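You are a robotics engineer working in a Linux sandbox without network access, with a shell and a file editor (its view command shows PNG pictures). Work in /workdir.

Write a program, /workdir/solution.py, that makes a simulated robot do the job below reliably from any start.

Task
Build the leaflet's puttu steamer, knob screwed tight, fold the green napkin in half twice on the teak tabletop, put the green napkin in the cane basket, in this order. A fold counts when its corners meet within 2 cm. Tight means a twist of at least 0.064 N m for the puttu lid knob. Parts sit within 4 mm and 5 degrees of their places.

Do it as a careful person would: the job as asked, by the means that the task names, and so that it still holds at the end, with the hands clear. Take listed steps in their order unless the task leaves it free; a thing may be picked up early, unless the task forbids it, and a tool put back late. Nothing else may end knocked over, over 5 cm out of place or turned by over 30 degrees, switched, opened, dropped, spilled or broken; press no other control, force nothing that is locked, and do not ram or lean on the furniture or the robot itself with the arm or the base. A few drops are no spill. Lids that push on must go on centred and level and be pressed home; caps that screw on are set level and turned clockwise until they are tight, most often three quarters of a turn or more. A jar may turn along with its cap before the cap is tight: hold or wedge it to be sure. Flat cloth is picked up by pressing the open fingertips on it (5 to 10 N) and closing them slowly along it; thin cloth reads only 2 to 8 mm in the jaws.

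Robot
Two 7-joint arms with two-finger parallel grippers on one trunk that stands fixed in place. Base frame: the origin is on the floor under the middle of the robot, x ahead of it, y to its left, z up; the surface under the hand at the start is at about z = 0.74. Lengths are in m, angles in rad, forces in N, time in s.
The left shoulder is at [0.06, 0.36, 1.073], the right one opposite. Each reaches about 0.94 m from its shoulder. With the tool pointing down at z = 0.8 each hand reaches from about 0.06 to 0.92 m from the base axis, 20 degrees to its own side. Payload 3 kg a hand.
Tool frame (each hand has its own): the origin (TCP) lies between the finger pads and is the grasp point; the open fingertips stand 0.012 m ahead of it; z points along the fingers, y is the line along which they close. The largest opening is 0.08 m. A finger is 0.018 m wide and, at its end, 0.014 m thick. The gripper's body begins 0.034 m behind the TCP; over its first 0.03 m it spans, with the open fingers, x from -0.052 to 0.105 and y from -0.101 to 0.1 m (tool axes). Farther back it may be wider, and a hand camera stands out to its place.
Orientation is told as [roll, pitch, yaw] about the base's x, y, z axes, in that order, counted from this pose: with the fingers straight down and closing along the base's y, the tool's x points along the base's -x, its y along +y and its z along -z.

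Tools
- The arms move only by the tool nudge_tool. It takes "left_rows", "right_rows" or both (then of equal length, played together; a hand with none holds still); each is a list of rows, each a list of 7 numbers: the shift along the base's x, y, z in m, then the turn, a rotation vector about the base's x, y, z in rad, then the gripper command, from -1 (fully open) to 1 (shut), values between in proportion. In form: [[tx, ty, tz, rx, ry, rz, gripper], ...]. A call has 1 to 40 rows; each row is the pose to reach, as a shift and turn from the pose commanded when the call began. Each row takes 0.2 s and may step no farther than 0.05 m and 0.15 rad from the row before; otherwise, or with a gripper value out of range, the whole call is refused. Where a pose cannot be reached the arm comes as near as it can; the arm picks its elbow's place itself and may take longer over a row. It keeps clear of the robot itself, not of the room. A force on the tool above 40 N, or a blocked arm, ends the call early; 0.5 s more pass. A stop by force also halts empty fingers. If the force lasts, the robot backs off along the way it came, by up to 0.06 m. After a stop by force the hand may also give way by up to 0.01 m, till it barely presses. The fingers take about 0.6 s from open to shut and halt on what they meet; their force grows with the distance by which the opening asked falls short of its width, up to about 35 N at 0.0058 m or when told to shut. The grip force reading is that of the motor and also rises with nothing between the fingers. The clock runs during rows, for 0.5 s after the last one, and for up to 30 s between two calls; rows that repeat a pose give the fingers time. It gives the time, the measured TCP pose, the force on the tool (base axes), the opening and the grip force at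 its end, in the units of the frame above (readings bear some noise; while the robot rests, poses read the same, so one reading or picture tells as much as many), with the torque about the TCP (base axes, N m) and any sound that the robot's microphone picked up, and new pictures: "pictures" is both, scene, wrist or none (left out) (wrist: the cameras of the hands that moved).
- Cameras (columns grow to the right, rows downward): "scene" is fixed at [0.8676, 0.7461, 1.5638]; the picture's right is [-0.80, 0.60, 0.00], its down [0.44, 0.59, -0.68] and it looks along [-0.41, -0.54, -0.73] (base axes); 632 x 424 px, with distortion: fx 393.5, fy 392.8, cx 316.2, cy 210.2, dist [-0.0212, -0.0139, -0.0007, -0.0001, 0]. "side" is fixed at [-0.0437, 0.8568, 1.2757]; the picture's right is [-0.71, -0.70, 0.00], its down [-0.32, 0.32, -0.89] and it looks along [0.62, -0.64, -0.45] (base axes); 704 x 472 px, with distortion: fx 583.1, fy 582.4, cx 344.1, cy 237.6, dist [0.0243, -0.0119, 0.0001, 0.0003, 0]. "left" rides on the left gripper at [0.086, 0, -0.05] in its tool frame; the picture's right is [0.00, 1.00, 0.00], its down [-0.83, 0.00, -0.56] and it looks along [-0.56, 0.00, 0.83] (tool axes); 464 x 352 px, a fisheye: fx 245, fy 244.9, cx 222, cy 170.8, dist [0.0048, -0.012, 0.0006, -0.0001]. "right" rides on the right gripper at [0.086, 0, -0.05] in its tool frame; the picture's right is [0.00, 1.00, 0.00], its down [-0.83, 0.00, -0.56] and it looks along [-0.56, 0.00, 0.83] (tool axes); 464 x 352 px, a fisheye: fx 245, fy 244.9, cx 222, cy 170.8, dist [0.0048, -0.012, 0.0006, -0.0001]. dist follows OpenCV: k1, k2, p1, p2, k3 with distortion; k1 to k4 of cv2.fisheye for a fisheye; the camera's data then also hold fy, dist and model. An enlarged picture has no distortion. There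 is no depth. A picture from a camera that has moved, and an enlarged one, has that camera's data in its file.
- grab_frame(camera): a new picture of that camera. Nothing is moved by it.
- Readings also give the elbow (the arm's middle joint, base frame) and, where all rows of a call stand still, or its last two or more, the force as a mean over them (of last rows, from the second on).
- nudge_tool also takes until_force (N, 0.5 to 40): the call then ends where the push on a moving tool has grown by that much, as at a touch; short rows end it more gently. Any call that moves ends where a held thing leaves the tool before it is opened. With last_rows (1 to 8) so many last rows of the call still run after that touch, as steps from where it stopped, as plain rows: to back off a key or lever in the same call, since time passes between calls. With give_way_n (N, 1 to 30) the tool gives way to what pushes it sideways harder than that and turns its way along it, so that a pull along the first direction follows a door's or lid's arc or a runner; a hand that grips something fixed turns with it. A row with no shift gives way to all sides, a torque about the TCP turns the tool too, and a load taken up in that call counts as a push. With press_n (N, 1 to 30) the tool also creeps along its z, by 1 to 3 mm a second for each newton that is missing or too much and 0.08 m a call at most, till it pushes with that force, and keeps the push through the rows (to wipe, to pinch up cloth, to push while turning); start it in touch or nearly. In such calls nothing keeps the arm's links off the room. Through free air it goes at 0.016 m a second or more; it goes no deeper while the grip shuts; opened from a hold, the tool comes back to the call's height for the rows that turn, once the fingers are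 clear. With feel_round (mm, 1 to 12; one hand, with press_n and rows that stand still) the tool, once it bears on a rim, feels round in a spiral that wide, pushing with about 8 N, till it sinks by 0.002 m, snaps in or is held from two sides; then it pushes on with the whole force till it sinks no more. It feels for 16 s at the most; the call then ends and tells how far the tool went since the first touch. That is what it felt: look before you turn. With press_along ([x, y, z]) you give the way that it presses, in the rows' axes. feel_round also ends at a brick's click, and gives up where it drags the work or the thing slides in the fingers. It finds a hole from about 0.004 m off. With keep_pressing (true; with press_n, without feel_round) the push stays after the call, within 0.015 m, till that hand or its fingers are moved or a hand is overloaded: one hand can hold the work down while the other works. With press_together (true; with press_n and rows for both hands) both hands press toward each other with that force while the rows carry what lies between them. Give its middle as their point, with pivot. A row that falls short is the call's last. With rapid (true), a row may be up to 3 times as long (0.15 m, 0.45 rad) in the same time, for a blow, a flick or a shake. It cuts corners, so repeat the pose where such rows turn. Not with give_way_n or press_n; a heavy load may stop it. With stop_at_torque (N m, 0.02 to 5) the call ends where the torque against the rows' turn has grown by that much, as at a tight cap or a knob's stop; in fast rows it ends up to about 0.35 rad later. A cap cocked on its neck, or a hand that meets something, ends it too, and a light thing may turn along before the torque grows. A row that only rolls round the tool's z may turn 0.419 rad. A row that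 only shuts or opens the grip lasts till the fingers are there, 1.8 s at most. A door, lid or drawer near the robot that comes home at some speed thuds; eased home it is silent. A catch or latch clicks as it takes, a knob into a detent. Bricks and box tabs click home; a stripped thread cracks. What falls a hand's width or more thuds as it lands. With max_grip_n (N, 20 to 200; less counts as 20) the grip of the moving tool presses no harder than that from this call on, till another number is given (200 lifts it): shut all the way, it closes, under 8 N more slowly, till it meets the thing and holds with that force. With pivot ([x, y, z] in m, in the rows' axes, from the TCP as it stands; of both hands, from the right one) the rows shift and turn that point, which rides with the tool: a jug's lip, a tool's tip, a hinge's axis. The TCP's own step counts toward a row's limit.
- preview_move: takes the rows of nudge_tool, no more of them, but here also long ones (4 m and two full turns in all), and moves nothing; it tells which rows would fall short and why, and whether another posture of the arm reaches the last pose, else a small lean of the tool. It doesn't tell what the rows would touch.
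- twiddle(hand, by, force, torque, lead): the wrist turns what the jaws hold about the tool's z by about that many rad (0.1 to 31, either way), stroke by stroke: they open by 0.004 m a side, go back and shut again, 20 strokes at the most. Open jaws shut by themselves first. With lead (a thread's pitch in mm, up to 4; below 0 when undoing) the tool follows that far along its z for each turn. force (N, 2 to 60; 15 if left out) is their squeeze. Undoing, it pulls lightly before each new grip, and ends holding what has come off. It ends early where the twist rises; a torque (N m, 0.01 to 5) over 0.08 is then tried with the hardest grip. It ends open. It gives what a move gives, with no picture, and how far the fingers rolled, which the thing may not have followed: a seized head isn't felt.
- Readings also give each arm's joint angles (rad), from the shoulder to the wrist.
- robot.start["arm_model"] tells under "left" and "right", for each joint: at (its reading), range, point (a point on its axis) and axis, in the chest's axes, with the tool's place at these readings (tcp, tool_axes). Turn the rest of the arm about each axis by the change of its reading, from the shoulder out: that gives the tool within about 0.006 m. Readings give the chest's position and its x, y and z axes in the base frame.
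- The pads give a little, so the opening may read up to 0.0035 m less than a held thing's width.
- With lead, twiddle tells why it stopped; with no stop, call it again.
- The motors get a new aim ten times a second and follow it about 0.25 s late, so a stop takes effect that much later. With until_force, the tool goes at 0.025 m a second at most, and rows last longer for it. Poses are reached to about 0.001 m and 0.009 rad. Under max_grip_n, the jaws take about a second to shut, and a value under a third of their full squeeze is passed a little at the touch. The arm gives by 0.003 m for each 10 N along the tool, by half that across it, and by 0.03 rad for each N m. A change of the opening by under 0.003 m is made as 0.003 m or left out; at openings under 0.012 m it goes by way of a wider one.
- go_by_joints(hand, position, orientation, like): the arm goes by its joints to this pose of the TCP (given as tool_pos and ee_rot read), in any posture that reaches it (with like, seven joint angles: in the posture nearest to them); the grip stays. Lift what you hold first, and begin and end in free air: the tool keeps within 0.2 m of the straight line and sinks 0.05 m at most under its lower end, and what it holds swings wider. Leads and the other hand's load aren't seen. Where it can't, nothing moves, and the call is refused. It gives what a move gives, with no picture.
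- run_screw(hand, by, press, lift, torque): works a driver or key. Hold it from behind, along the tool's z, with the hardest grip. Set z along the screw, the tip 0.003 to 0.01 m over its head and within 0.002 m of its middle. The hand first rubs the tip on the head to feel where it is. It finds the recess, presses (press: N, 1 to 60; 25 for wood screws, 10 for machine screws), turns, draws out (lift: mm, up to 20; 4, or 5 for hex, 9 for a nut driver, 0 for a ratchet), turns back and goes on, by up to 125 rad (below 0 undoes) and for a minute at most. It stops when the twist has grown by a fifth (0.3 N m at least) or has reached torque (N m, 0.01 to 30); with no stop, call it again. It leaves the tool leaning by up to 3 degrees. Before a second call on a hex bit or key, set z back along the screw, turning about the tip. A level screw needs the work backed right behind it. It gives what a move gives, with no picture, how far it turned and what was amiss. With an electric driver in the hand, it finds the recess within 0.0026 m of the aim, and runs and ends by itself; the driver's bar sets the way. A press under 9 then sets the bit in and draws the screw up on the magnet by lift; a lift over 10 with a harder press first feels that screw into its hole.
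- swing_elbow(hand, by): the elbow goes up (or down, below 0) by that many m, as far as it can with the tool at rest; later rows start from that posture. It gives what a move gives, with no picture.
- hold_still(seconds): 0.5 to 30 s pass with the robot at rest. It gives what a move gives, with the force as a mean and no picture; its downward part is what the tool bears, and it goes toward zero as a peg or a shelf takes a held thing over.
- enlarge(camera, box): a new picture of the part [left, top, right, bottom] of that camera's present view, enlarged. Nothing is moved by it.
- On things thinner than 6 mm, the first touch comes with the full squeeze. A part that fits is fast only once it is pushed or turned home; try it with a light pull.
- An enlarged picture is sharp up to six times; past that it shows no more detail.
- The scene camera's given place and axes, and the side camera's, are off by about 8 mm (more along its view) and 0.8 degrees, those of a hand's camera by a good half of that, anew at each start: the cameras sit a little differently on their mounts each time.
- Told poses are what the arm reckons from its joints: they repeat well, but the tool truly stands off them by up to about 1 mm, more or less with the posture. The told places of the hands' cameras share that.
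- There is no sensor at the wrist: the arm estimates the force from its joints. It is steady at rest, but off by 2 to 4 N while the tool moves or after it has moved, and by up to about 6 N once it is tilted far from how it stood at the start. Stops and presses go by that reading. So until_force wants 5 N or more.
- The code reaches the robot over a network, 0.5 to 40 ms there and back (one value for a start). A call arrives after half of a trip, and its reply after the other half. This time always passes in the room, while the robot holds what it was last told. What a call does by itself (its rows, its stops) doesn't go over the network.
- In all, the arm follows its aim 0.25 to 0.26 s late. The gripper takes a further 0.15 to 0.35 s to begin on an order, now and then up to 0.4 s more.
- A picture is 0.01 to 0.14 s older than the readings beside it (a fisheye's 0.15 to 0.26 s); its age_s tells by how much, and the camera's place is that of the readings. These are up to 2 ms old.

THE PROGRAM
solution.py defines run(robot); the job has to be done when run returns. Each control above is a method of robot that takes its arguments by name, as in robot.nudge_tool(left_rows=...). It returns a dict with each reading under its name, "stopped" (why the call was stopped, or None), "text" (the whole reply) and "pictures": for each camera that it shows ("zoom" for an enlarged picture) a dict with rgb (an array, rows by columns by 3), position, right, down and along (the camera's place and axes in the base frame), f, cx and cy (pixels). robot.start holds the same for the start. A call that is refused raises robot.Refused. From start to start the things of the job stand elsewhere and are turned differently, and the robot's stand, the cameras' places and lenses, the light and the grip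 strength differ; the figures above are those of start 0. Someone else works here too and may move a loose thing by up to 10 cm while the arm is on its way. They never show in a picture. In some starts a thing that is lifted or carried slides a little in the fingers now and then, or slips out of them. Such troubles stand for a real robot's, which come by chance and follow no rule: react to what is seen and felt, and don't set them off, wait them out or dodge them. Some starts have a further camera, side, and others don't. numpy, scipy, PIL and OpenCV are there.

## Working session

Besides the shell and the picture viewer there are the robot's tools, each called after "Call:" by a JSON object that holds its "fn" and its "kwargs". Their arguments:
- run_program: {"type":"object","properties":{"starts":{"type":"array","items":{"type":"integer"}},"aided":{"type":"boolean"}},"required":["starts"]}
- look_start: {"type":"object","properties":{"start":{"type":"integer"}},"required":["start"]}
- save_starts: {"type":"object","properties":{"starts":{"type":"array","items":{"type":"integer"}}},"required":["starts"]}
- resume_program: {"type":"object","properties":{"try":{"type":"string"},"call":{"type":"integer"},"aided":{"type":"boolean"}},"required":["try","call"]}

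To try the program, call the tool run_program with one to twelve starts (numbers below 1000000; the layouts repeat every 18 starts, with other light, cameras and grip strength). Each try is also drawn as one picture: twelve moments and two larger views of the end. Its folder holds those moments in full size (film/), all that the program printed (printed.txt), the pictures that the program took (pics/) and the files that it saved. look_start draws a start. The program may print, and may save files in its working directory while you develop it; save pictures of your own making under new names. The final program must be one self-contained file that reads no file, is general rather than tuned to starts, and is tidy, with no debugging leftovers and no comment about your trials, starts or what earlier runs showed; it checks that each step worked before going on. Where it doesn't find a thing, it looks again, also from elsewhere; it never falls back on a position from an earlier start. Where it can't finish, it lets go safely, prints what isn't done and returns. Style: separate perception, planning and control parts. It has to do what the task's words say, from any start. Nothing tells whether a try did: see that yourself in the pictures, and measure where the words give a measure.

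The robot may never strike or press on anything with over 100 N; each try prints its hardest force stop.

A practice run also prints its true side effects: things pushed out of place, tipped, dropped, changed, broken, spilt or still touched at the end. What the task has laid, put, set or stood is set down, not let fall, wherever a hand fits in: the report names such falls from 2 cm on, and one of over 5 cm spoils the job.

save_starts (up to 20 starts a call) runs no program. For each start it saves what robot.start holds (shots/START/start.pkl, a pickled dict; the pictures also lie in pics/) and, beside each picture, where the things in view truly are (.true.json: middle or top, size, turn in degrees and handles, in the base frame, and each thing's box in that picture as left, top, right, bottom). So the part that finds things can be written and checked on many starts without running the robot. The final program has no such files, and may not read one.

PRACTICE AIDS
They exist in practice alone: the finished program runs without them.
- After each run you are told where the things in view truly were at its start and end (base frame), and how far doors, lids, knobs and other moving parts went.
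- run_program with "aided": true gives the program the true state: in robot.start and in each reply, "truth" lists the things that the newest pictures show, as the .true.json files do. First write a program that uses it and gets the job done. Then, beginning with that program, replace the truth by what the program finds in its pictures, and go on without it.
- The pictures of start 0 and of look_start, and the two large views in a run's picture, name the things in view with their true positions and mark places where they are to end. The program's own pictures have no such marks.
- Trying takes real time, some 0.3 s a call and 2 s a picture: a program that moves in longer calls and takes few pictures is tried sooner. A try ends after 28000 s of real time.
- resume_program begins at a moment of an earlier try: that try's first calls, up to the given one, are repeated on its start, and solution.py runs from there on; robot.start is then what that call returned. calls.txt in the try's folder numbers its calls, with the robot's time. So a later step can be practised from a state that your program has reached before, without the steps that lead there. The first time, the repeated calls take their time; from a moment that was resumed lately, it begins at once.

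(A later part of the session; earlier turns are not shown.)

```bash
cd /workdir; cat src/66_cloth.py; cat src/46_lays.py
```

```text
# ---------------------------------------------------------------------------
# Control: the napkin
# ---------------------------------------------------------------------------

PINCH_FORCE, TAUT_FORCE = 7, 5
LEAST_CLOTH, MOST_CLOTH = 0.0008, 0.006
PARTING = 0.024
MOST_MOVES = 14


class Folder:
    """Spreads the napkin, folds it and puts it in the basket.

    Every move hangs the cloth from pinches and lays it down again. A fold is made by hanging it from the ends
    of the fold's line, so that the halves hang level and no corner has to be touched.
    """

    def __init__(self, pilot):
        self.pilot, self.rig, self.room = pilot, pilot.rig, pilot.room
        self.folds, self.last_fold, self.stroked, self.shunned = 0, None, False, []

    def see(self, points):
        self.view = self.pilot.look(points, 0.07, (0.52, 0.46, 0.58), (1.5, 1.35, 1.2))
        napkin = Napkin(Plan(self.view, points.min(axis=0) - 0.09, points.max(axis=0) + 0.09, TABLE + 0.002), self.room.front)
        self.room.napkin = napkin.outline[::10]
        return napkin

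    def look(self):
        """The napkin as it lies now, sought where it was last known to be and then over the whole table."""
        sightings = itertools.chain([self.room.napkin], map(rough_napkin, self.pilot.overviews()))
        for points in filter(len, sightings):
            with contextlib.suppress(StepFailed):
                for _ in range(2):
                    napkin = self.see(points)
                    if napkin.whole:
                        return napkin
                    points = self.room.napkin
        raise StepFailed("the napkin cannot be seen whole")

    def find_basket(self):
        room = self.room
        room.basket = find_basket(self.pilot.look(room.basket @ (BASKET.corners * (1.3, 1.3, 1)), 0.08, (0.52, 0.46, 0.58), (1.5, 1.35, 1.2, 1.05)))

    def approach(self, picks, opening):
        """Bring the open hands just over their pinches; two hands come in from their own sides."""
        rig, space = self.rig, self.pilot.space()
        if len(picks) == 1:
            self.pilot.park(other(*picks))
        for hand, pick in picks.items():
            aside = (vec(0, 0.06 if hand == "left" else -0.06, 0) + 0.05 * level(pick.R[:, 0])) * (len(picks) - 1)
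            options = [space.lifted(hand, pick.shifted(aside * share), height) for share in (1, 0.5, 0) for height in (0.9, 0.98, 0.85)]
            self.pilot.travel(hand, options[np.argmax(space.ease(hand, options, FULL_OPENING)[0].clip(None, 0.5))])
        rig.opening.update({hand: opening for hand in picks})
        rig.glide({hand: [pick.raised(0.06)] for hand, pick in picks.items()})

    def work_jaws(self, hands, openings, ahead, **options):
        """Take the fingers through the openings; the hands follow along ahead, so that the trailing fingers stay in place."""
        rig = self.rig
        rig.play({hand: [(rig.pose(hand).shifted(ahead * (opening - rig.opening[hand]) / 2), opening) for opening in openings] for hand in hands},
                 go_on=True, **options)

    def pinch(self, carry):
        """Press the fingertips on the cloth and close them."""
        rig, hang, picks = self.rig, carry.hang, carry.picks
        rig.glide({hand: [pick.raised(0.004)] for hand, pick in picks.items()}, speed=0.12)
        rig.jaws(picks, *[hang.opening] * 4, press_n=PINCH_FORCE)
        openings = np.linspace(hang.opening, 0.014, int(hang.opening / 0.009) + 3 * hang.pinned)[1:]
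        self.work_jaws(picks, [*openings, 0.0, 0.0], hang.edge.R[:, 0] * hang.pinned, press_n=PINCH_FORCE)
        for _ in range(3):
            if max(map(rig.width, picks)) > MOST_CLOTH:
                rig.jaws(picks, 0.0, 0.0)
        if not self.holding(picks):
            raise StepFailed("a pinch came up empty")

    def holding(self, hands):
        return all(self.rig.width(hand) > LEAST_CLOTH for hand in hands)

    def draw_taut(self, carry):
        """Part the hands till the held edge pulls; gives the span at which it is straight but not strained."""
        rig = self.rig
        tops = {hand: path[:1] for hand, path in carry.descent(carry.widest_span()).items()}
        pulled = rig.follow(tops, speed=0.02, until_force=TAUT_FORCE)["stopped"]
        return max(carry.hang.span, norm(rig.pose("left").p - rig.pose("right").p) - 0.015 * bool(pulled))

    def let_go(self, hands, ahead):
        """Open the fingers and lift them off."""
        rig = self.rig
        self.work_jaws(hands, (0.014, PARTING, PARTING), ahead)
        rig.follow({hand: [rig.pose(hand).raised(0.05)] for hand in hands}, speed=0.1)
        rig.opening.update({hand: FULL_OPENING for hand in hands})
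        rig.follow({hand: [rig.pose(hand).shifted(0.04 * level(rig.pose(hand).R[:, 0]) + UP * 0.08)] for hand in hands})

    def miss(self, paths, stop):
        return max(norm(path[stop].p - self.rig.pose(hand).p) for hand, path in paths.items())

    def put_back(self, trail):
        """Take the hands back down the trail that they came by, from the nearest of its stops."""
        nearest = min(range(len(next(iter(trail.values())))), key=lambda stop: self.miss(trail, stop))
        self.rig.follow({hand: path[max(0, nearest - 1)::-1] for hand, path in trail.items()}, speed=0.12, go_on=True)

    def carry_out(self, carry):
        """Take the napkin up and lay it down as planned; if that fails, it is set down and let go."""
        rig, hang, hands, hoist = self.rig, carry.hang, list(carry.sides), carry.hoist
        ahead = np.zeros(3)
        self.approach(carry.picks, hang.opening)
        try:
            self.pinch(carry)
            rig.follow(hoist, speed=0.16, rest=4, go_on=True)
            descent = carry.descent(self.draw_taut(carry) if hang.slack and self.holding(hands) and self.miss(hoist, -1) < 0.01 else hang.span)
            rig.follow(descent, speed=0.12, rest=1, go_on=True)
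            if self.miss(descent, -1) > 0.02:
                self.put_back({hand: [carry.picks[hand].raised(0.015), *hoist[hand], *descent[hand]] for hand in hands})
                raise StepFailed("the hands could not follow their way")
            self.room.napkin, ahead = carry.lay.end @ hang.footprint, carry.lay.end.R[:, 0]
            if not self.holding(hands):
                raise StepFailed("the napkin slipped out of the fingers")
        finally:
            self.let_go(hands, ahead)

    def stroke(self, hand, path):
        rig = self.rig
        self.approach({hand: path[0]}, 0.0)
        try:
            rig.move(hand, path[0], within=0.001, speed=0.06)
            rig.follow({hand: [path[1], path[1].raised(0.05)]}, speed=0.05)
        finally:
            rig.opening[hand] = FULL_OPENING
            rig.follow({hand: [rig.pose(hand).raised(0.05)]})

    def relay(self, carry):
        """Lay the napkin out anew; a hang that fails is not tried again till another one has worked."""
        if carry is None:
            self.shunned = []
            raise StepFailed("the hands have no room to take the napkin")
        self.shunned.append(carry.hang)
        self.stroked = False
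        self.carry_out(carry)
        self.shunned = []

    def improve(self, napkin):
        """One move on a napkin that is not folded: spread it, open its corners or, once it is flat, fold it."""
        space, carry = self.pilot.space(), None
        if napkin.is_folded(0):
            sheet = Sheet(napkin)
            if sheet.faults.any() and not self.stroked:
                self.stroked = True
                for stroke in filter(None, (plan_stroke(space, sheet, corner) for corner in np.flatnonzero(sheet.faults))):
                    self.stroke(*stroke)
                return
            carry = None if sheet.faults.any() else plan_first_fold(space, sheet)
            if carry:
                self.carry_out(carry)
                self.folds = 1
                return
            carry = plan_smoothing(space, sheet, self.shunned)
        self.relay(carry or plan_spreading(space, napkin, self.shunned))

    def advance(self):
        """Look at the napkin and make the next move; tells whether it lies folded in the basket."""
        napkin = self.look()
        if self.folds and not napkin.is_folded(self.folds):
            print("The napkin does not lie neatly folded, so it is spread again.")
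            self.folds = 0
        if self.folds == 0:
            self.improve(napkin)
        elif self.folds == 1:
            carry = plan_second_fold(self.pilot.space(), napkin)
            if carry is None:
                self.folds = 0
                raise StepFailed("the hands have no room for the second fold")
            self.carry_out(carry)
            self.folds, self.last_fold = 2, carry.lay.end
        else:
            self.find_basket()
            if self.room.in_basket(napkin.outline).all():
                return True
            carry = plan_stowing(self.pilot.space(), napkin, self.last_fold)
            if carry is None:
                self.folds = 0
                raise StepFailed("the hands have no room to put the napkin in the basket")
            self.carry_out(carry)
            self.last_fold = carry.lay.end
        return False

    def fold_and_stow(self):
        for _ in range(MOST_MOVES):
            try:
                if self.advance():
                    return
            except StepFailed as trouble:
                print(f"Handling the napkin: {trouble}.")
        raise StepFailed("the napkin did not come to lie folded in the basket")


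# ---------------------------------------------------------------------------
# Planning: hanging the napkin up and laying it down
# ---------------------------------------------------------------------------

PINCH_OPENING = 0.05
TOUCH_HEIGHT = 0.013
NARROWEST_SPAN, WIDEST_SPAN = 0.122, 0.42


@dataclass(frozen=True, eq=False)
class Hang:
    """A way to hang the napkin from both ends of a line, or from one point where the span is 0.

    The edge is the level pose of the line's middle, with x toward the side that is to lead when the cloth is laid.
    Length, width and offset (along y) are those of the hanging cloth, which is taut somewhere between the span and
    the span plus the slack. Pinned, the trailing finger holds the layers in place while the leading one closes.
    """
    edge: Pose
    span: float
    length: float
    width: float
    slack: float = 0.0
    offset: float = 0.0
    opening: float = PINCH_OPENING
    pinned: bool = False

    def reversed(self):
        """The same hang with the other face leading."""
        return replace(self, edge=self.edge @ frame(np.zeros(3), np.pi), offset=-self.offset)

    @property
    def points(self):
        return self.edge @ np.outer((0.5, -0.5), (0, self.span, 0))

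    @property
    def footprint(self):
        x, y = np.meshgrid(np.linspace(-self.length, 0.02, 9), np.linspace(-0.5, 0.5, 9))
        return np.c_[x.ravel(), y.ravel() * self.width + self.offset, np.zeros(x.size)]


def hang_between(first, second, length, width, **details):
    """The hang whose leading side lies to the right of the way from the second point to the first."""
    edge = frame(at_height((first + second) / 2, TABLE), heading(first - second) - np.pi / 2)
    return Hang(edge, norm(level(first - second)), length, width, **details)


def fingertips(tool, opening):
    return tool @ np.array(list(itertools.product((-0.009, 0.012), (-opening / 2 - 0.016, opening / 2 + 0.016), (FINGERTIP,))))


def pinching(room, edge, side, span, opening=PINCH_OPENING):
    """The tool pose at one end (side 1 or -1) of a line; it has its camera outward and leans away from a near other hand."""
    splay = np.interp(span, (0.0, NARROWEST_SPAN, 0.15, 0.21), (0.0, 0.2, 0.2, 0.0))
    tool = edge @ Pose(vec(0, side * span / 2, TOUCH_HEIGHT + 0.0075 * splay), pointing_down(-side * np.pi / 2, (0, -side * splay)))
    return tool.raised(room.floor(fingertips(tool, opening)).max() - TABLE)


@dataclass(frozen=True, eq=False)
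class Lay:
    """The frame where the held edge ends, and how far behind it the cloth hangs at first.

    A ploughing lay lets the lower hem hang down beyond the table's front edge and draws it over that edge,
    which opens corners that are turned under.
    """
    end: Pose
    run: float
    merit: float = 0.0
    plough: bool = False

    def edges(self, length):
        """The frames that the held edge passes as the cloth is drawn out and down."""
        if self.plough:
            stops = [(-self.run, length + 0.04), (-self.run, length - 0.05), (0.15 - self.run, length - 0.08), (-0.13, 0.14)]
        else:
            stops = [(-self.run, length + 0.04), (0.14 - self.run, length - 0.04)]
        return [self.end @ frame(vec(x, 0, z - TOUCH_HEIGHT), 0) for x, z in [*stops, (0, 0.035), (0, TOUCH_HEIGHT + 0.004)]]


@dataclass(frozen=True, eq=False)
class Carry:
    """A hang with its hands {hand: side}, its lay, and the turn from the one to the other."""
    space: Space
    hang: Hang
    sides: dict
    lay: Lay = None
    sweep: float = 0.0

    def hands(self, edges, span):
        """The paths of the hands that hold the edge in these frames."""
        return {hand: [self.space.relaxed(hand, pinching(self.space.room, edge, side, span)) for edge in edges] for hand, side in self.sides.items()}

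    @property
    def picks(self):
        return {hand: pinching(self.space.room, self.hang.edge, side, self.hang.span, self.hang.opening) for hand, side in self.sides.items()}

    @property
    def hoist(self):
        """The paths from the pinches to where the cloth hangs ready to be laid."""
        hang, top = self.hang, self.lay.edges(self.hang.length)[0].p
        edge = hang.edge @ frame(vec(-hang.pinned * hang.opening / 2, 0, 0), 0)
        clear = at_height(edge.p, top[2] - 0.02)
        count = int(max(abs(self.sweep) / 0.3, norm(top - clear) / 0.15)) + 1
        edges = [edge.raised(0.03), Pose((edge.p + 2 * clear) / 3, edge.R)]
        edges += [frame(clear + share * (top - clear), heading(edge.R[:, 0]) + share * self.sweep) for share in np.linspace(0, 1, count + 1)]
        return self.hands(edges, hang.span)

    def descent(self, span):
        return self.hands(self.lay.edges(self.hang.length), span)

    def widest_span(self):
        """The span up to which the hands can be parted and still lay the cloth."""
        spans = self.hang.span + self.hang.slack * np.linspace(1, 0, 5)
        return next((span for span in spans if self.space.path_ease(self.descent(span), 0.03) > 0), self.hang.span)


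def table_lays(room, hang, drag, on_teak):
    """The lays after which the cloth lies free on the table."""
    lane = (room.basket.p[1] + room.board.p[1]) / 2
    x, y, angles = (grid.ravel() for grid in np.meshgrid(room.front + np.arange(0.1, 0.36, 0.015), lane + np.arange(-0.15, 0.35, 0.02),
                                                         np.arange(48) * np.pi / 24))
    turns = turn(np.outer(angles, UP))
    ends = np.c_[x, y, np.full(len(x), TABLE)] + turns[:, :, 0] * hang.length / 2
    rim = hang.footprint[np.pad(np.zeros((7, 7), bool), 1, constant_values=True).ravel()]
    covered = ends[:, None] + rim @ turns.transpose(0, 2, 1)
    free = room.is_open_table(covered, 0.008).all(axis=1) & ~room.in_basket(covered, 0.008).any(axis=1)
    for pose in room.parts.values():
        free &= norm((covered - pose.p)[..., :2]).min(axis=1) > 0.09
    if on_teak:
        free &= ~room.on_board(covered, 0.012).any(axis=1)
    ends, turns, covered = ends[free], turns[free], covered[free]
    swept = covered - turns[:, None, :, 0] * (drag + 0.03)
    merits = -3 * room.on_board(covered, 0.02).mean(axis=1) - 3 * room.in_basket(swept, 0.01).mean(axis=1)
    merits -= 0.3 * room.in_basket(covered, 0.03).any(axis=1) + 0.3 * ~room.is_open_table(covered, 0.025).all(axis=1)
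    merits -= 3 * (~room.is_open_table(swept) & (swept[..., 0] > room.front)).mean(axis=1)
    return [Lay(Pose(end, R), hang.length + drag + 0.07, merit) for end, R, merit in zip(ends, turns, merits)]


def ploughing(room, hang, lays, gain):
    """Those of the lays that lead away from the table's front edge, begun beyond that edge."""
    ploughs = []
    for lay in lays:
        ahead = lay.end.R[0, 0]
        run = ((lay.end @ hang.footprint[8::9])[:, 0].max() - 0.02 * ahead - room.front + 0.025) / max(ahead, 0.01)
        if ahead > 0.95 and run < hang.length + 0.16:
            ploughs.append(replace(lay, run=run, merit=lay.merit + gain, plough=True))
    return ploughs


def thinned(lays, count):
    """So many of the lays, spread over all headings, the better ones first."""
    groups = {}
    for lay in sorted(lays, key=lambda lay: -lay.merit - 0.3 * np.sin(9973 * lay.end.p.sum())):
        groups.setdefault((round(heading(lay.end.R[:, 0]), 2), lay.plough), []).append(lay)
    return [lay for row in itertools.zip_longest(*groups.values()) for lay in row if lay][:count]


def pick_eases(space, hangs, sides):
    """For each hang, how easily the hands {hand: side} can pinch it; the fingertips of a hand have to bear on one surface."""
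    room, eases, joints = space.room, [], {}
    for hand, side in sides.items():
        picks = [pinching(room, hang.edge, side, hang.span, hang.opening) for hang in hangs]
        tips = np.array([fingertips(pick, hang.opening) for pick, hang in zip(picks, hangs)])
        even = (np.ptp(room.floor(tips), axis=1) == 0) & room.is_open_table(tips.mean(axis=1), 0.012)
        ease, joints[hand] = (space.ease if len(sides) == 2 else space.lone_ease)(hand, picks, hangs[0].opening)
        eases.append(np.where(even, ease, -1))
    if len(sides) == 2:
        eases += [space.mutual_ease(joints), np.array([10 * (sides["left"] * hang.edge.R[1, 1] + 0.3) for hang in hangs])]
    return np.min(eases, axis=0)


def hand_choices(hang):
    if hang.span:
        return [{"left": side, "right": -side} for side in (1, -1)]
    return [{hand: side} for hand in HANDS for side in (1, -1)]


def best_pick_eases(space, hangs):
    return np.max([pick_eases(space, hangs, sides) for sides in hand_choices(hangs[0])], axis=0)


def plan_carry(space, hang, lays, sequel=None):
    """The best way to carry the hang to one of the lays, or None; sequel rates lays by what is to follow them."""
    choices = [(sides, ease) for sides in hand_choices(hang) if (ease := pick_eases(space, [hang], sides)[0]) > 0]
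    lays = thinned(lays(), 260) if choices else []
    if not lays:
        return None
    merits = np.array([lay.merit for lay in lays]) + (sequel(lays) if sequel else 0)
    tops, ends = zip(*(lay.edges(hang.length)[::len(lay.edges(hang.length)) - 1] for lay in lays))
    laid_span, ranked = hang.span + hang.slack / 2, []
    for sides, pick_ease in choices:
        carry, eases = Carry(space, hang, sides), []
        for edges in (ends, tops):
            rated = {hand: space.ease(hand, path, 0.03) for hand, path in carry.hands(edges, laid_span).items()}
            joints = {hand: rows for hand, (_, rows) in rated.items()}
            eases += [ease for ease, _ in rated.values()] + ([space.mutual_ease(joints)] if hang.span else [])
        ease = np.min(eases, axis=0)
        hand, pick = next(iter(carry.picks.items()))
        arm = space.arms[hand]
        rough = arm.yaw(joints[hand]) - arm.yaw(arm.solve([pick])[0])
        for i in np.flatnonzero((ease > 0) & np.isfinite(merits)):
            sweep = rough[i] + wrap(heading(ends[i].R[:, 0]) - heading(hang.edge.R[:, 0]) - rough[i])
            ranked.append((merits[i] + 0.7 * ease[i] + pick_ease - 0.1 * abs(sweep), replace(carry, lay=lays[i], sweep=sweep)))
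    for _, carry in sorted(ranked, key=lambda entry: -entry[0])[:25]:
        hoist, descent = carry.hoist, carry.descent(hang.span)
        if space.path_ease({hand: hoist[hand] + descent[hand] for hand in carry.sides}, 0.0) > 0:
            return carry
    return None


def first_feasible(space, hangs, lays, sequel=None):
    for hang in hangs:
        carry = plan_carry(space, hang, functools.partial(lays, hang), sequel and functools.partial(sequel, hang))
        if carry:
            return carry
    return None


# ---------------------------------------------------------------------------
# Planning: spreading the napkin
# ---------------------------------------------------------------------------

HEM_INSET, OVERHANG = 0.013, 0.05
HEM_HANG_LENGTH = NAPKIN_SIDE - 0.025


def outline_hangs(napkin):
    """Hangs from pairs of points near the outline, the most promising first.

    The best pair lies on one hem, far apart and clear of the corners, which keep a crease where they are pinched.
    """
    step = 8
    hem = napkin.hem
    near_hem = ndimage.uniform_filter1d(ndimage.maximum_filter1d(hem * 1.0, 11, mode="wrap"), 21, mode="wrap")[::step]
    points = (napkin.outline + HEM_INSET * np.cross(UP, napkin.tangents))[::step]
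    corners = np.array([tip.p for tip in napkin.tips if tip.may_be_corner] + [UP])
    to_corner = norm(points[:, None] - corners).min(axis=1)
    worth = 0.4 * near_hem - 30 * (OVERHANG - 0.008 - to_corner).clip(0)
    cloth = napkin.plan.grid[napkin.mask][::97]
    found = []
    for i, j in itertools.permutations(range(len(points)), 2):
        span, steps = norm(points[j] - points[i]), (j - i) * step % len(hem)
        if not NARROWEST_SPAN < span < WIDEST_SPAN - 0.05:
            continue
        behind = np.mean(np.cross(points[j] - points[i], cloth - points[i])[:, 2] > 0)
        straight = steps * OUTLINE_STEP < 1.15 * span
        along_hem = straight * np.take(hem, i * step + np.arange(steps), mode="wrap").mean()
        if behind > 0.3:
            width = min(span + 0.18, NAPKIN_SIDE) if along_hem > 0.5 else NAPKIN_SIDE
            overhangs = np.minimum(to_corner[[j, i]], 0.12)
            slack = 0.04 if along_hem > 0.5 else WIDEST_SPAN - span
            found.append((worth[i] + worth[j] + along_hem + 3 * min(span, 0.26) + 0.6 * behind,
                          hang_between(points[j], points[i], HEM_HANG_LENGTH, width, slack=slack, offset=(overhangs[0] - overhangs[1]) / 2)))
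    return [hang for _, hang in sorted(found, key=lambda entry: -entry[0])]


def tip_hangs(napkin):
    """Hangs from one point that sticks out, the farthest first."""
    tips = sorted(napkin.tips, key=lambda tip: -norm(tip.p - napkin.middle))
    return [Hang(frame(at_height(tip.p + 0.03 * tip.inward, TABLE), heading(-tip.inward) + angle), 0.0, 0.42, 0.22)
            for angle in (0, np.pi / 2) for tip in tips]


def hem_hangs(sheet):
    """Hangs from the hems of a spread napkin; those come first that leave its faulty corners trailing."""
    faults = sheet.faults * 1.0
    found = []
    for k in range(4):
        outward, along = (SQUARE[k] + SQUARE[k - 1]) / 2, (SQUARE[k] - SQUARE[k - 1]) / 2
        for overhang in (OVERHANG, OVERHANG + 0.03):
            ends = HALF * outward + np.outer((1, -1), along) * (HALF - overhang)
            ends -= np.outer(HEM_INSET + sheet.shortfall(ends), outward)
            hang = hang_between(*sheet.place(ends), HEM_HANG_LENGTH, NAPKIN_SIDE)
            turning = abs(heading(hang.edge.R[:, 0]) + np.pi / 2)
            found.append((faults[k - 2] + faults[k - 3] - 0.1 * turning - 5 * overhang, hang))
    return [hang for _, hang in sorted(found, key=lambda entry: -entry[0])]


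def takeable(space, hangs, shunned, count):
    """So many of the hangs, unlike each other and the shunned ones, as the hands can pinch."""
    def alike(first, second):
        return norm(first.points - second.points).max() < 0.035

    chosen = []
    for start in range(0, min(len(hangs), 900), 150):
        batch = hangs[start:start + 150]
        for hang, ease in zip(batch, best_pick_eases(space, batch)):
            if ease > 0.15 and not any(alike(hang, known) for known in chosen + shunned):
                chosen.append(hang)
                if len(chosen) == count:
                    return chosen
    return chosen


def plan_relaying(space, hangs):
    """The first of the hangs that can be laid out, with its trailing hem where it can be taken next."""
    room = space.room

    def lays(hang):
        plain = table_lays(room, hang, 0.03, False)
        return plain + ploughing(room, hang, plain, 1.5 * (hang.span > 0.2 and hang.slack < 0.05))

    def sequel(hang, options):
        hems = [replace(hang, edge=lay.end @ frame(vec(0.025 - hang.length, hang.offset, 0), np.pi), span=0.22) for lay in options]
        return best_pick_eases(space, hems).clip(0, 0.7) * [1.2 + 0.4 * (hem.edge.R[0, 0] > -0.2) for hem in hems]

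    return first_feasible(space, hangs + [hang.reversed() for hang in hangs], lays, sequel)


def plan_spreading(space, napkin, shunned):
    return plan_relaying(space, takeable(space, outline_hangs(napkin), shunned, 8) + takeable(space, tip_hangs(napkin), shunned, 6))


def plan_smoothing(space, sheet, shunned):
    """A way to hang the spread napkin from a hem and lay it out again, if possible over the table's edge."""
    room, hangs = space.room, takeable(space, hem_hangs(sheet), shunned, 8)
    return first_feasible(space, hangs, lambda hang: ploughing(room, hang, table_lays(room, hang, 0.03, False), 0.0)) or plan_relaying(space, hangs)


def plan_stroke(space, sheet, corner):
    """A hand and its path along which the shut fingers brush a corner outward, just over the cloth; or None."""
    inner, outer = sheet.place(np.outer((HALF - 0.05, HALF + 0.012), SQUARE[corner]))
    options = []
    for hand, yaw in itertools.product(HANDS, heading(outer - inner) + np.arange(4) * np.pi / 2):
        path = [Pose(at_height(point, TABLE), pointing_down(yaw)) for point in (inner, outer)]
        floor = max(space.room.floor(fingertips(pose, 0.0)).max() for pose in path)
        path = [pose.raised(floor - TABLE + FINGERTIP + 0.0045) for pose in path]
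        options.append((space.path_ease({hand: [path[0].raised(0.05), *path, path[1].raised(0.05)]}, 0.0), hand, path))
    ease, hand, path = max(options, key=lambda option: option[0])
    return (hand, path) if ease > 0 else None


# ---------------------------------------------------------------------------
# Planning: folding the napkin and stowing it
# ---------------------------------------------------------------------------

CREASE_INSET = 0.018
WIDE_PINCH = 0.076
FOLD_DRAG = 0.04


def crease_hang(first, second, opening):
    """The hang from near both ends of the line that is to become the fold."""
    hang = hang_between(first, second, HALF + FINGERTIP - opening / 2, norm(first - second), opening=opening)
    return replace(hang, span=max(hang.span - 2 * CREASE_INSET, NARROWEST_SPAN))


def plan_fold(space, hangs, next_line, next_opening):
    """A fold that is laid on the teak where the ends of the next line, given in the frame of the lay's end, can be pinched."""
    def sequel(_, lays):
        ease = best_pick_eases(space, [crease_hang(*(lay.end @ next_line), next_opening) for lay in lays])
        return np.where(ease > 0, 2 * ease, -np.inf)

    hangs = [variant for hang in hangs for variant in (hang, hang.reversed())]
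    return first_feasible(space, hangs, lambda hang: table_lays(space.room, hang, FOLD_DRAG, True), sequel)


def plan_first_fold(space, sheet):
    hangs = [crease_hang(*sheet.place(np.outer((HALF, -HALF), axis)), PINCH_OPENING) for axis in np.eye(2)]
    return plan_fold(space, hangs, [(0.02, 0, 0), (0.02 - HALF, 0, 0)], WIDE_PINCH)


def plan_second_fold(space, napkin):
    middle, sides = bounding_rectangle(napkin.outline)
    corners = middle @ np.c_[SQUARE * sides / 2, np.zeros(4)]
    hang = crease_hang(napkin.middle_between(*corners[1:3]), napkin.middle_between(*corners[[3, 0]]), WIDE_PINCH)
    return plan_fold(space, [hang], [(0.01, HALF / 2, 0), (0.01, -HALF / 2, 0)], PINCH_OPENING)


def plan_stowing(space, napkin, fold):
    """The carry that takes the folded napkin by its last fold, which faces the x of that frame, into the basket."""
    middle = bounding_rectangle(napkin.outline)[0]
    fold = frame(middle.p, heading(fold.R[:, 0]) + wrap(4 * (heading(middle.R[:, 0]) - heading(fold.R[:, 0]))) / 4)
    local = fold.inverse() @ napkin.outline
    ends = [fold @ vec(np.percentile(local[:, 0], 88) - HEM_INSET, side, 0) for side in np.percentile(local[:, 1], (90, 10))]
    hang = replace(crease_hang(*ends, PINCH_OPENING), length=HALF - 0.025, pinned=True)
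    lays = [Lay(space.room.basket @ frame(np.zeros(3), quarter * np.pi / 2 + skew) @ frame(vec(reach, side, 0), 0), hang.length + 0.06,
                -2 * abs(skew) - 10 * abs(side) + 10 * reach)
            for quarter in range(4) for skew in (-0.2, -0.1, 0, 0.1, 0.2) for side in (-0.01, 0, 0.01) for reach in (0.05, 0.058)]
    return first_feasible(space, [hang], lambda _: lays)
```

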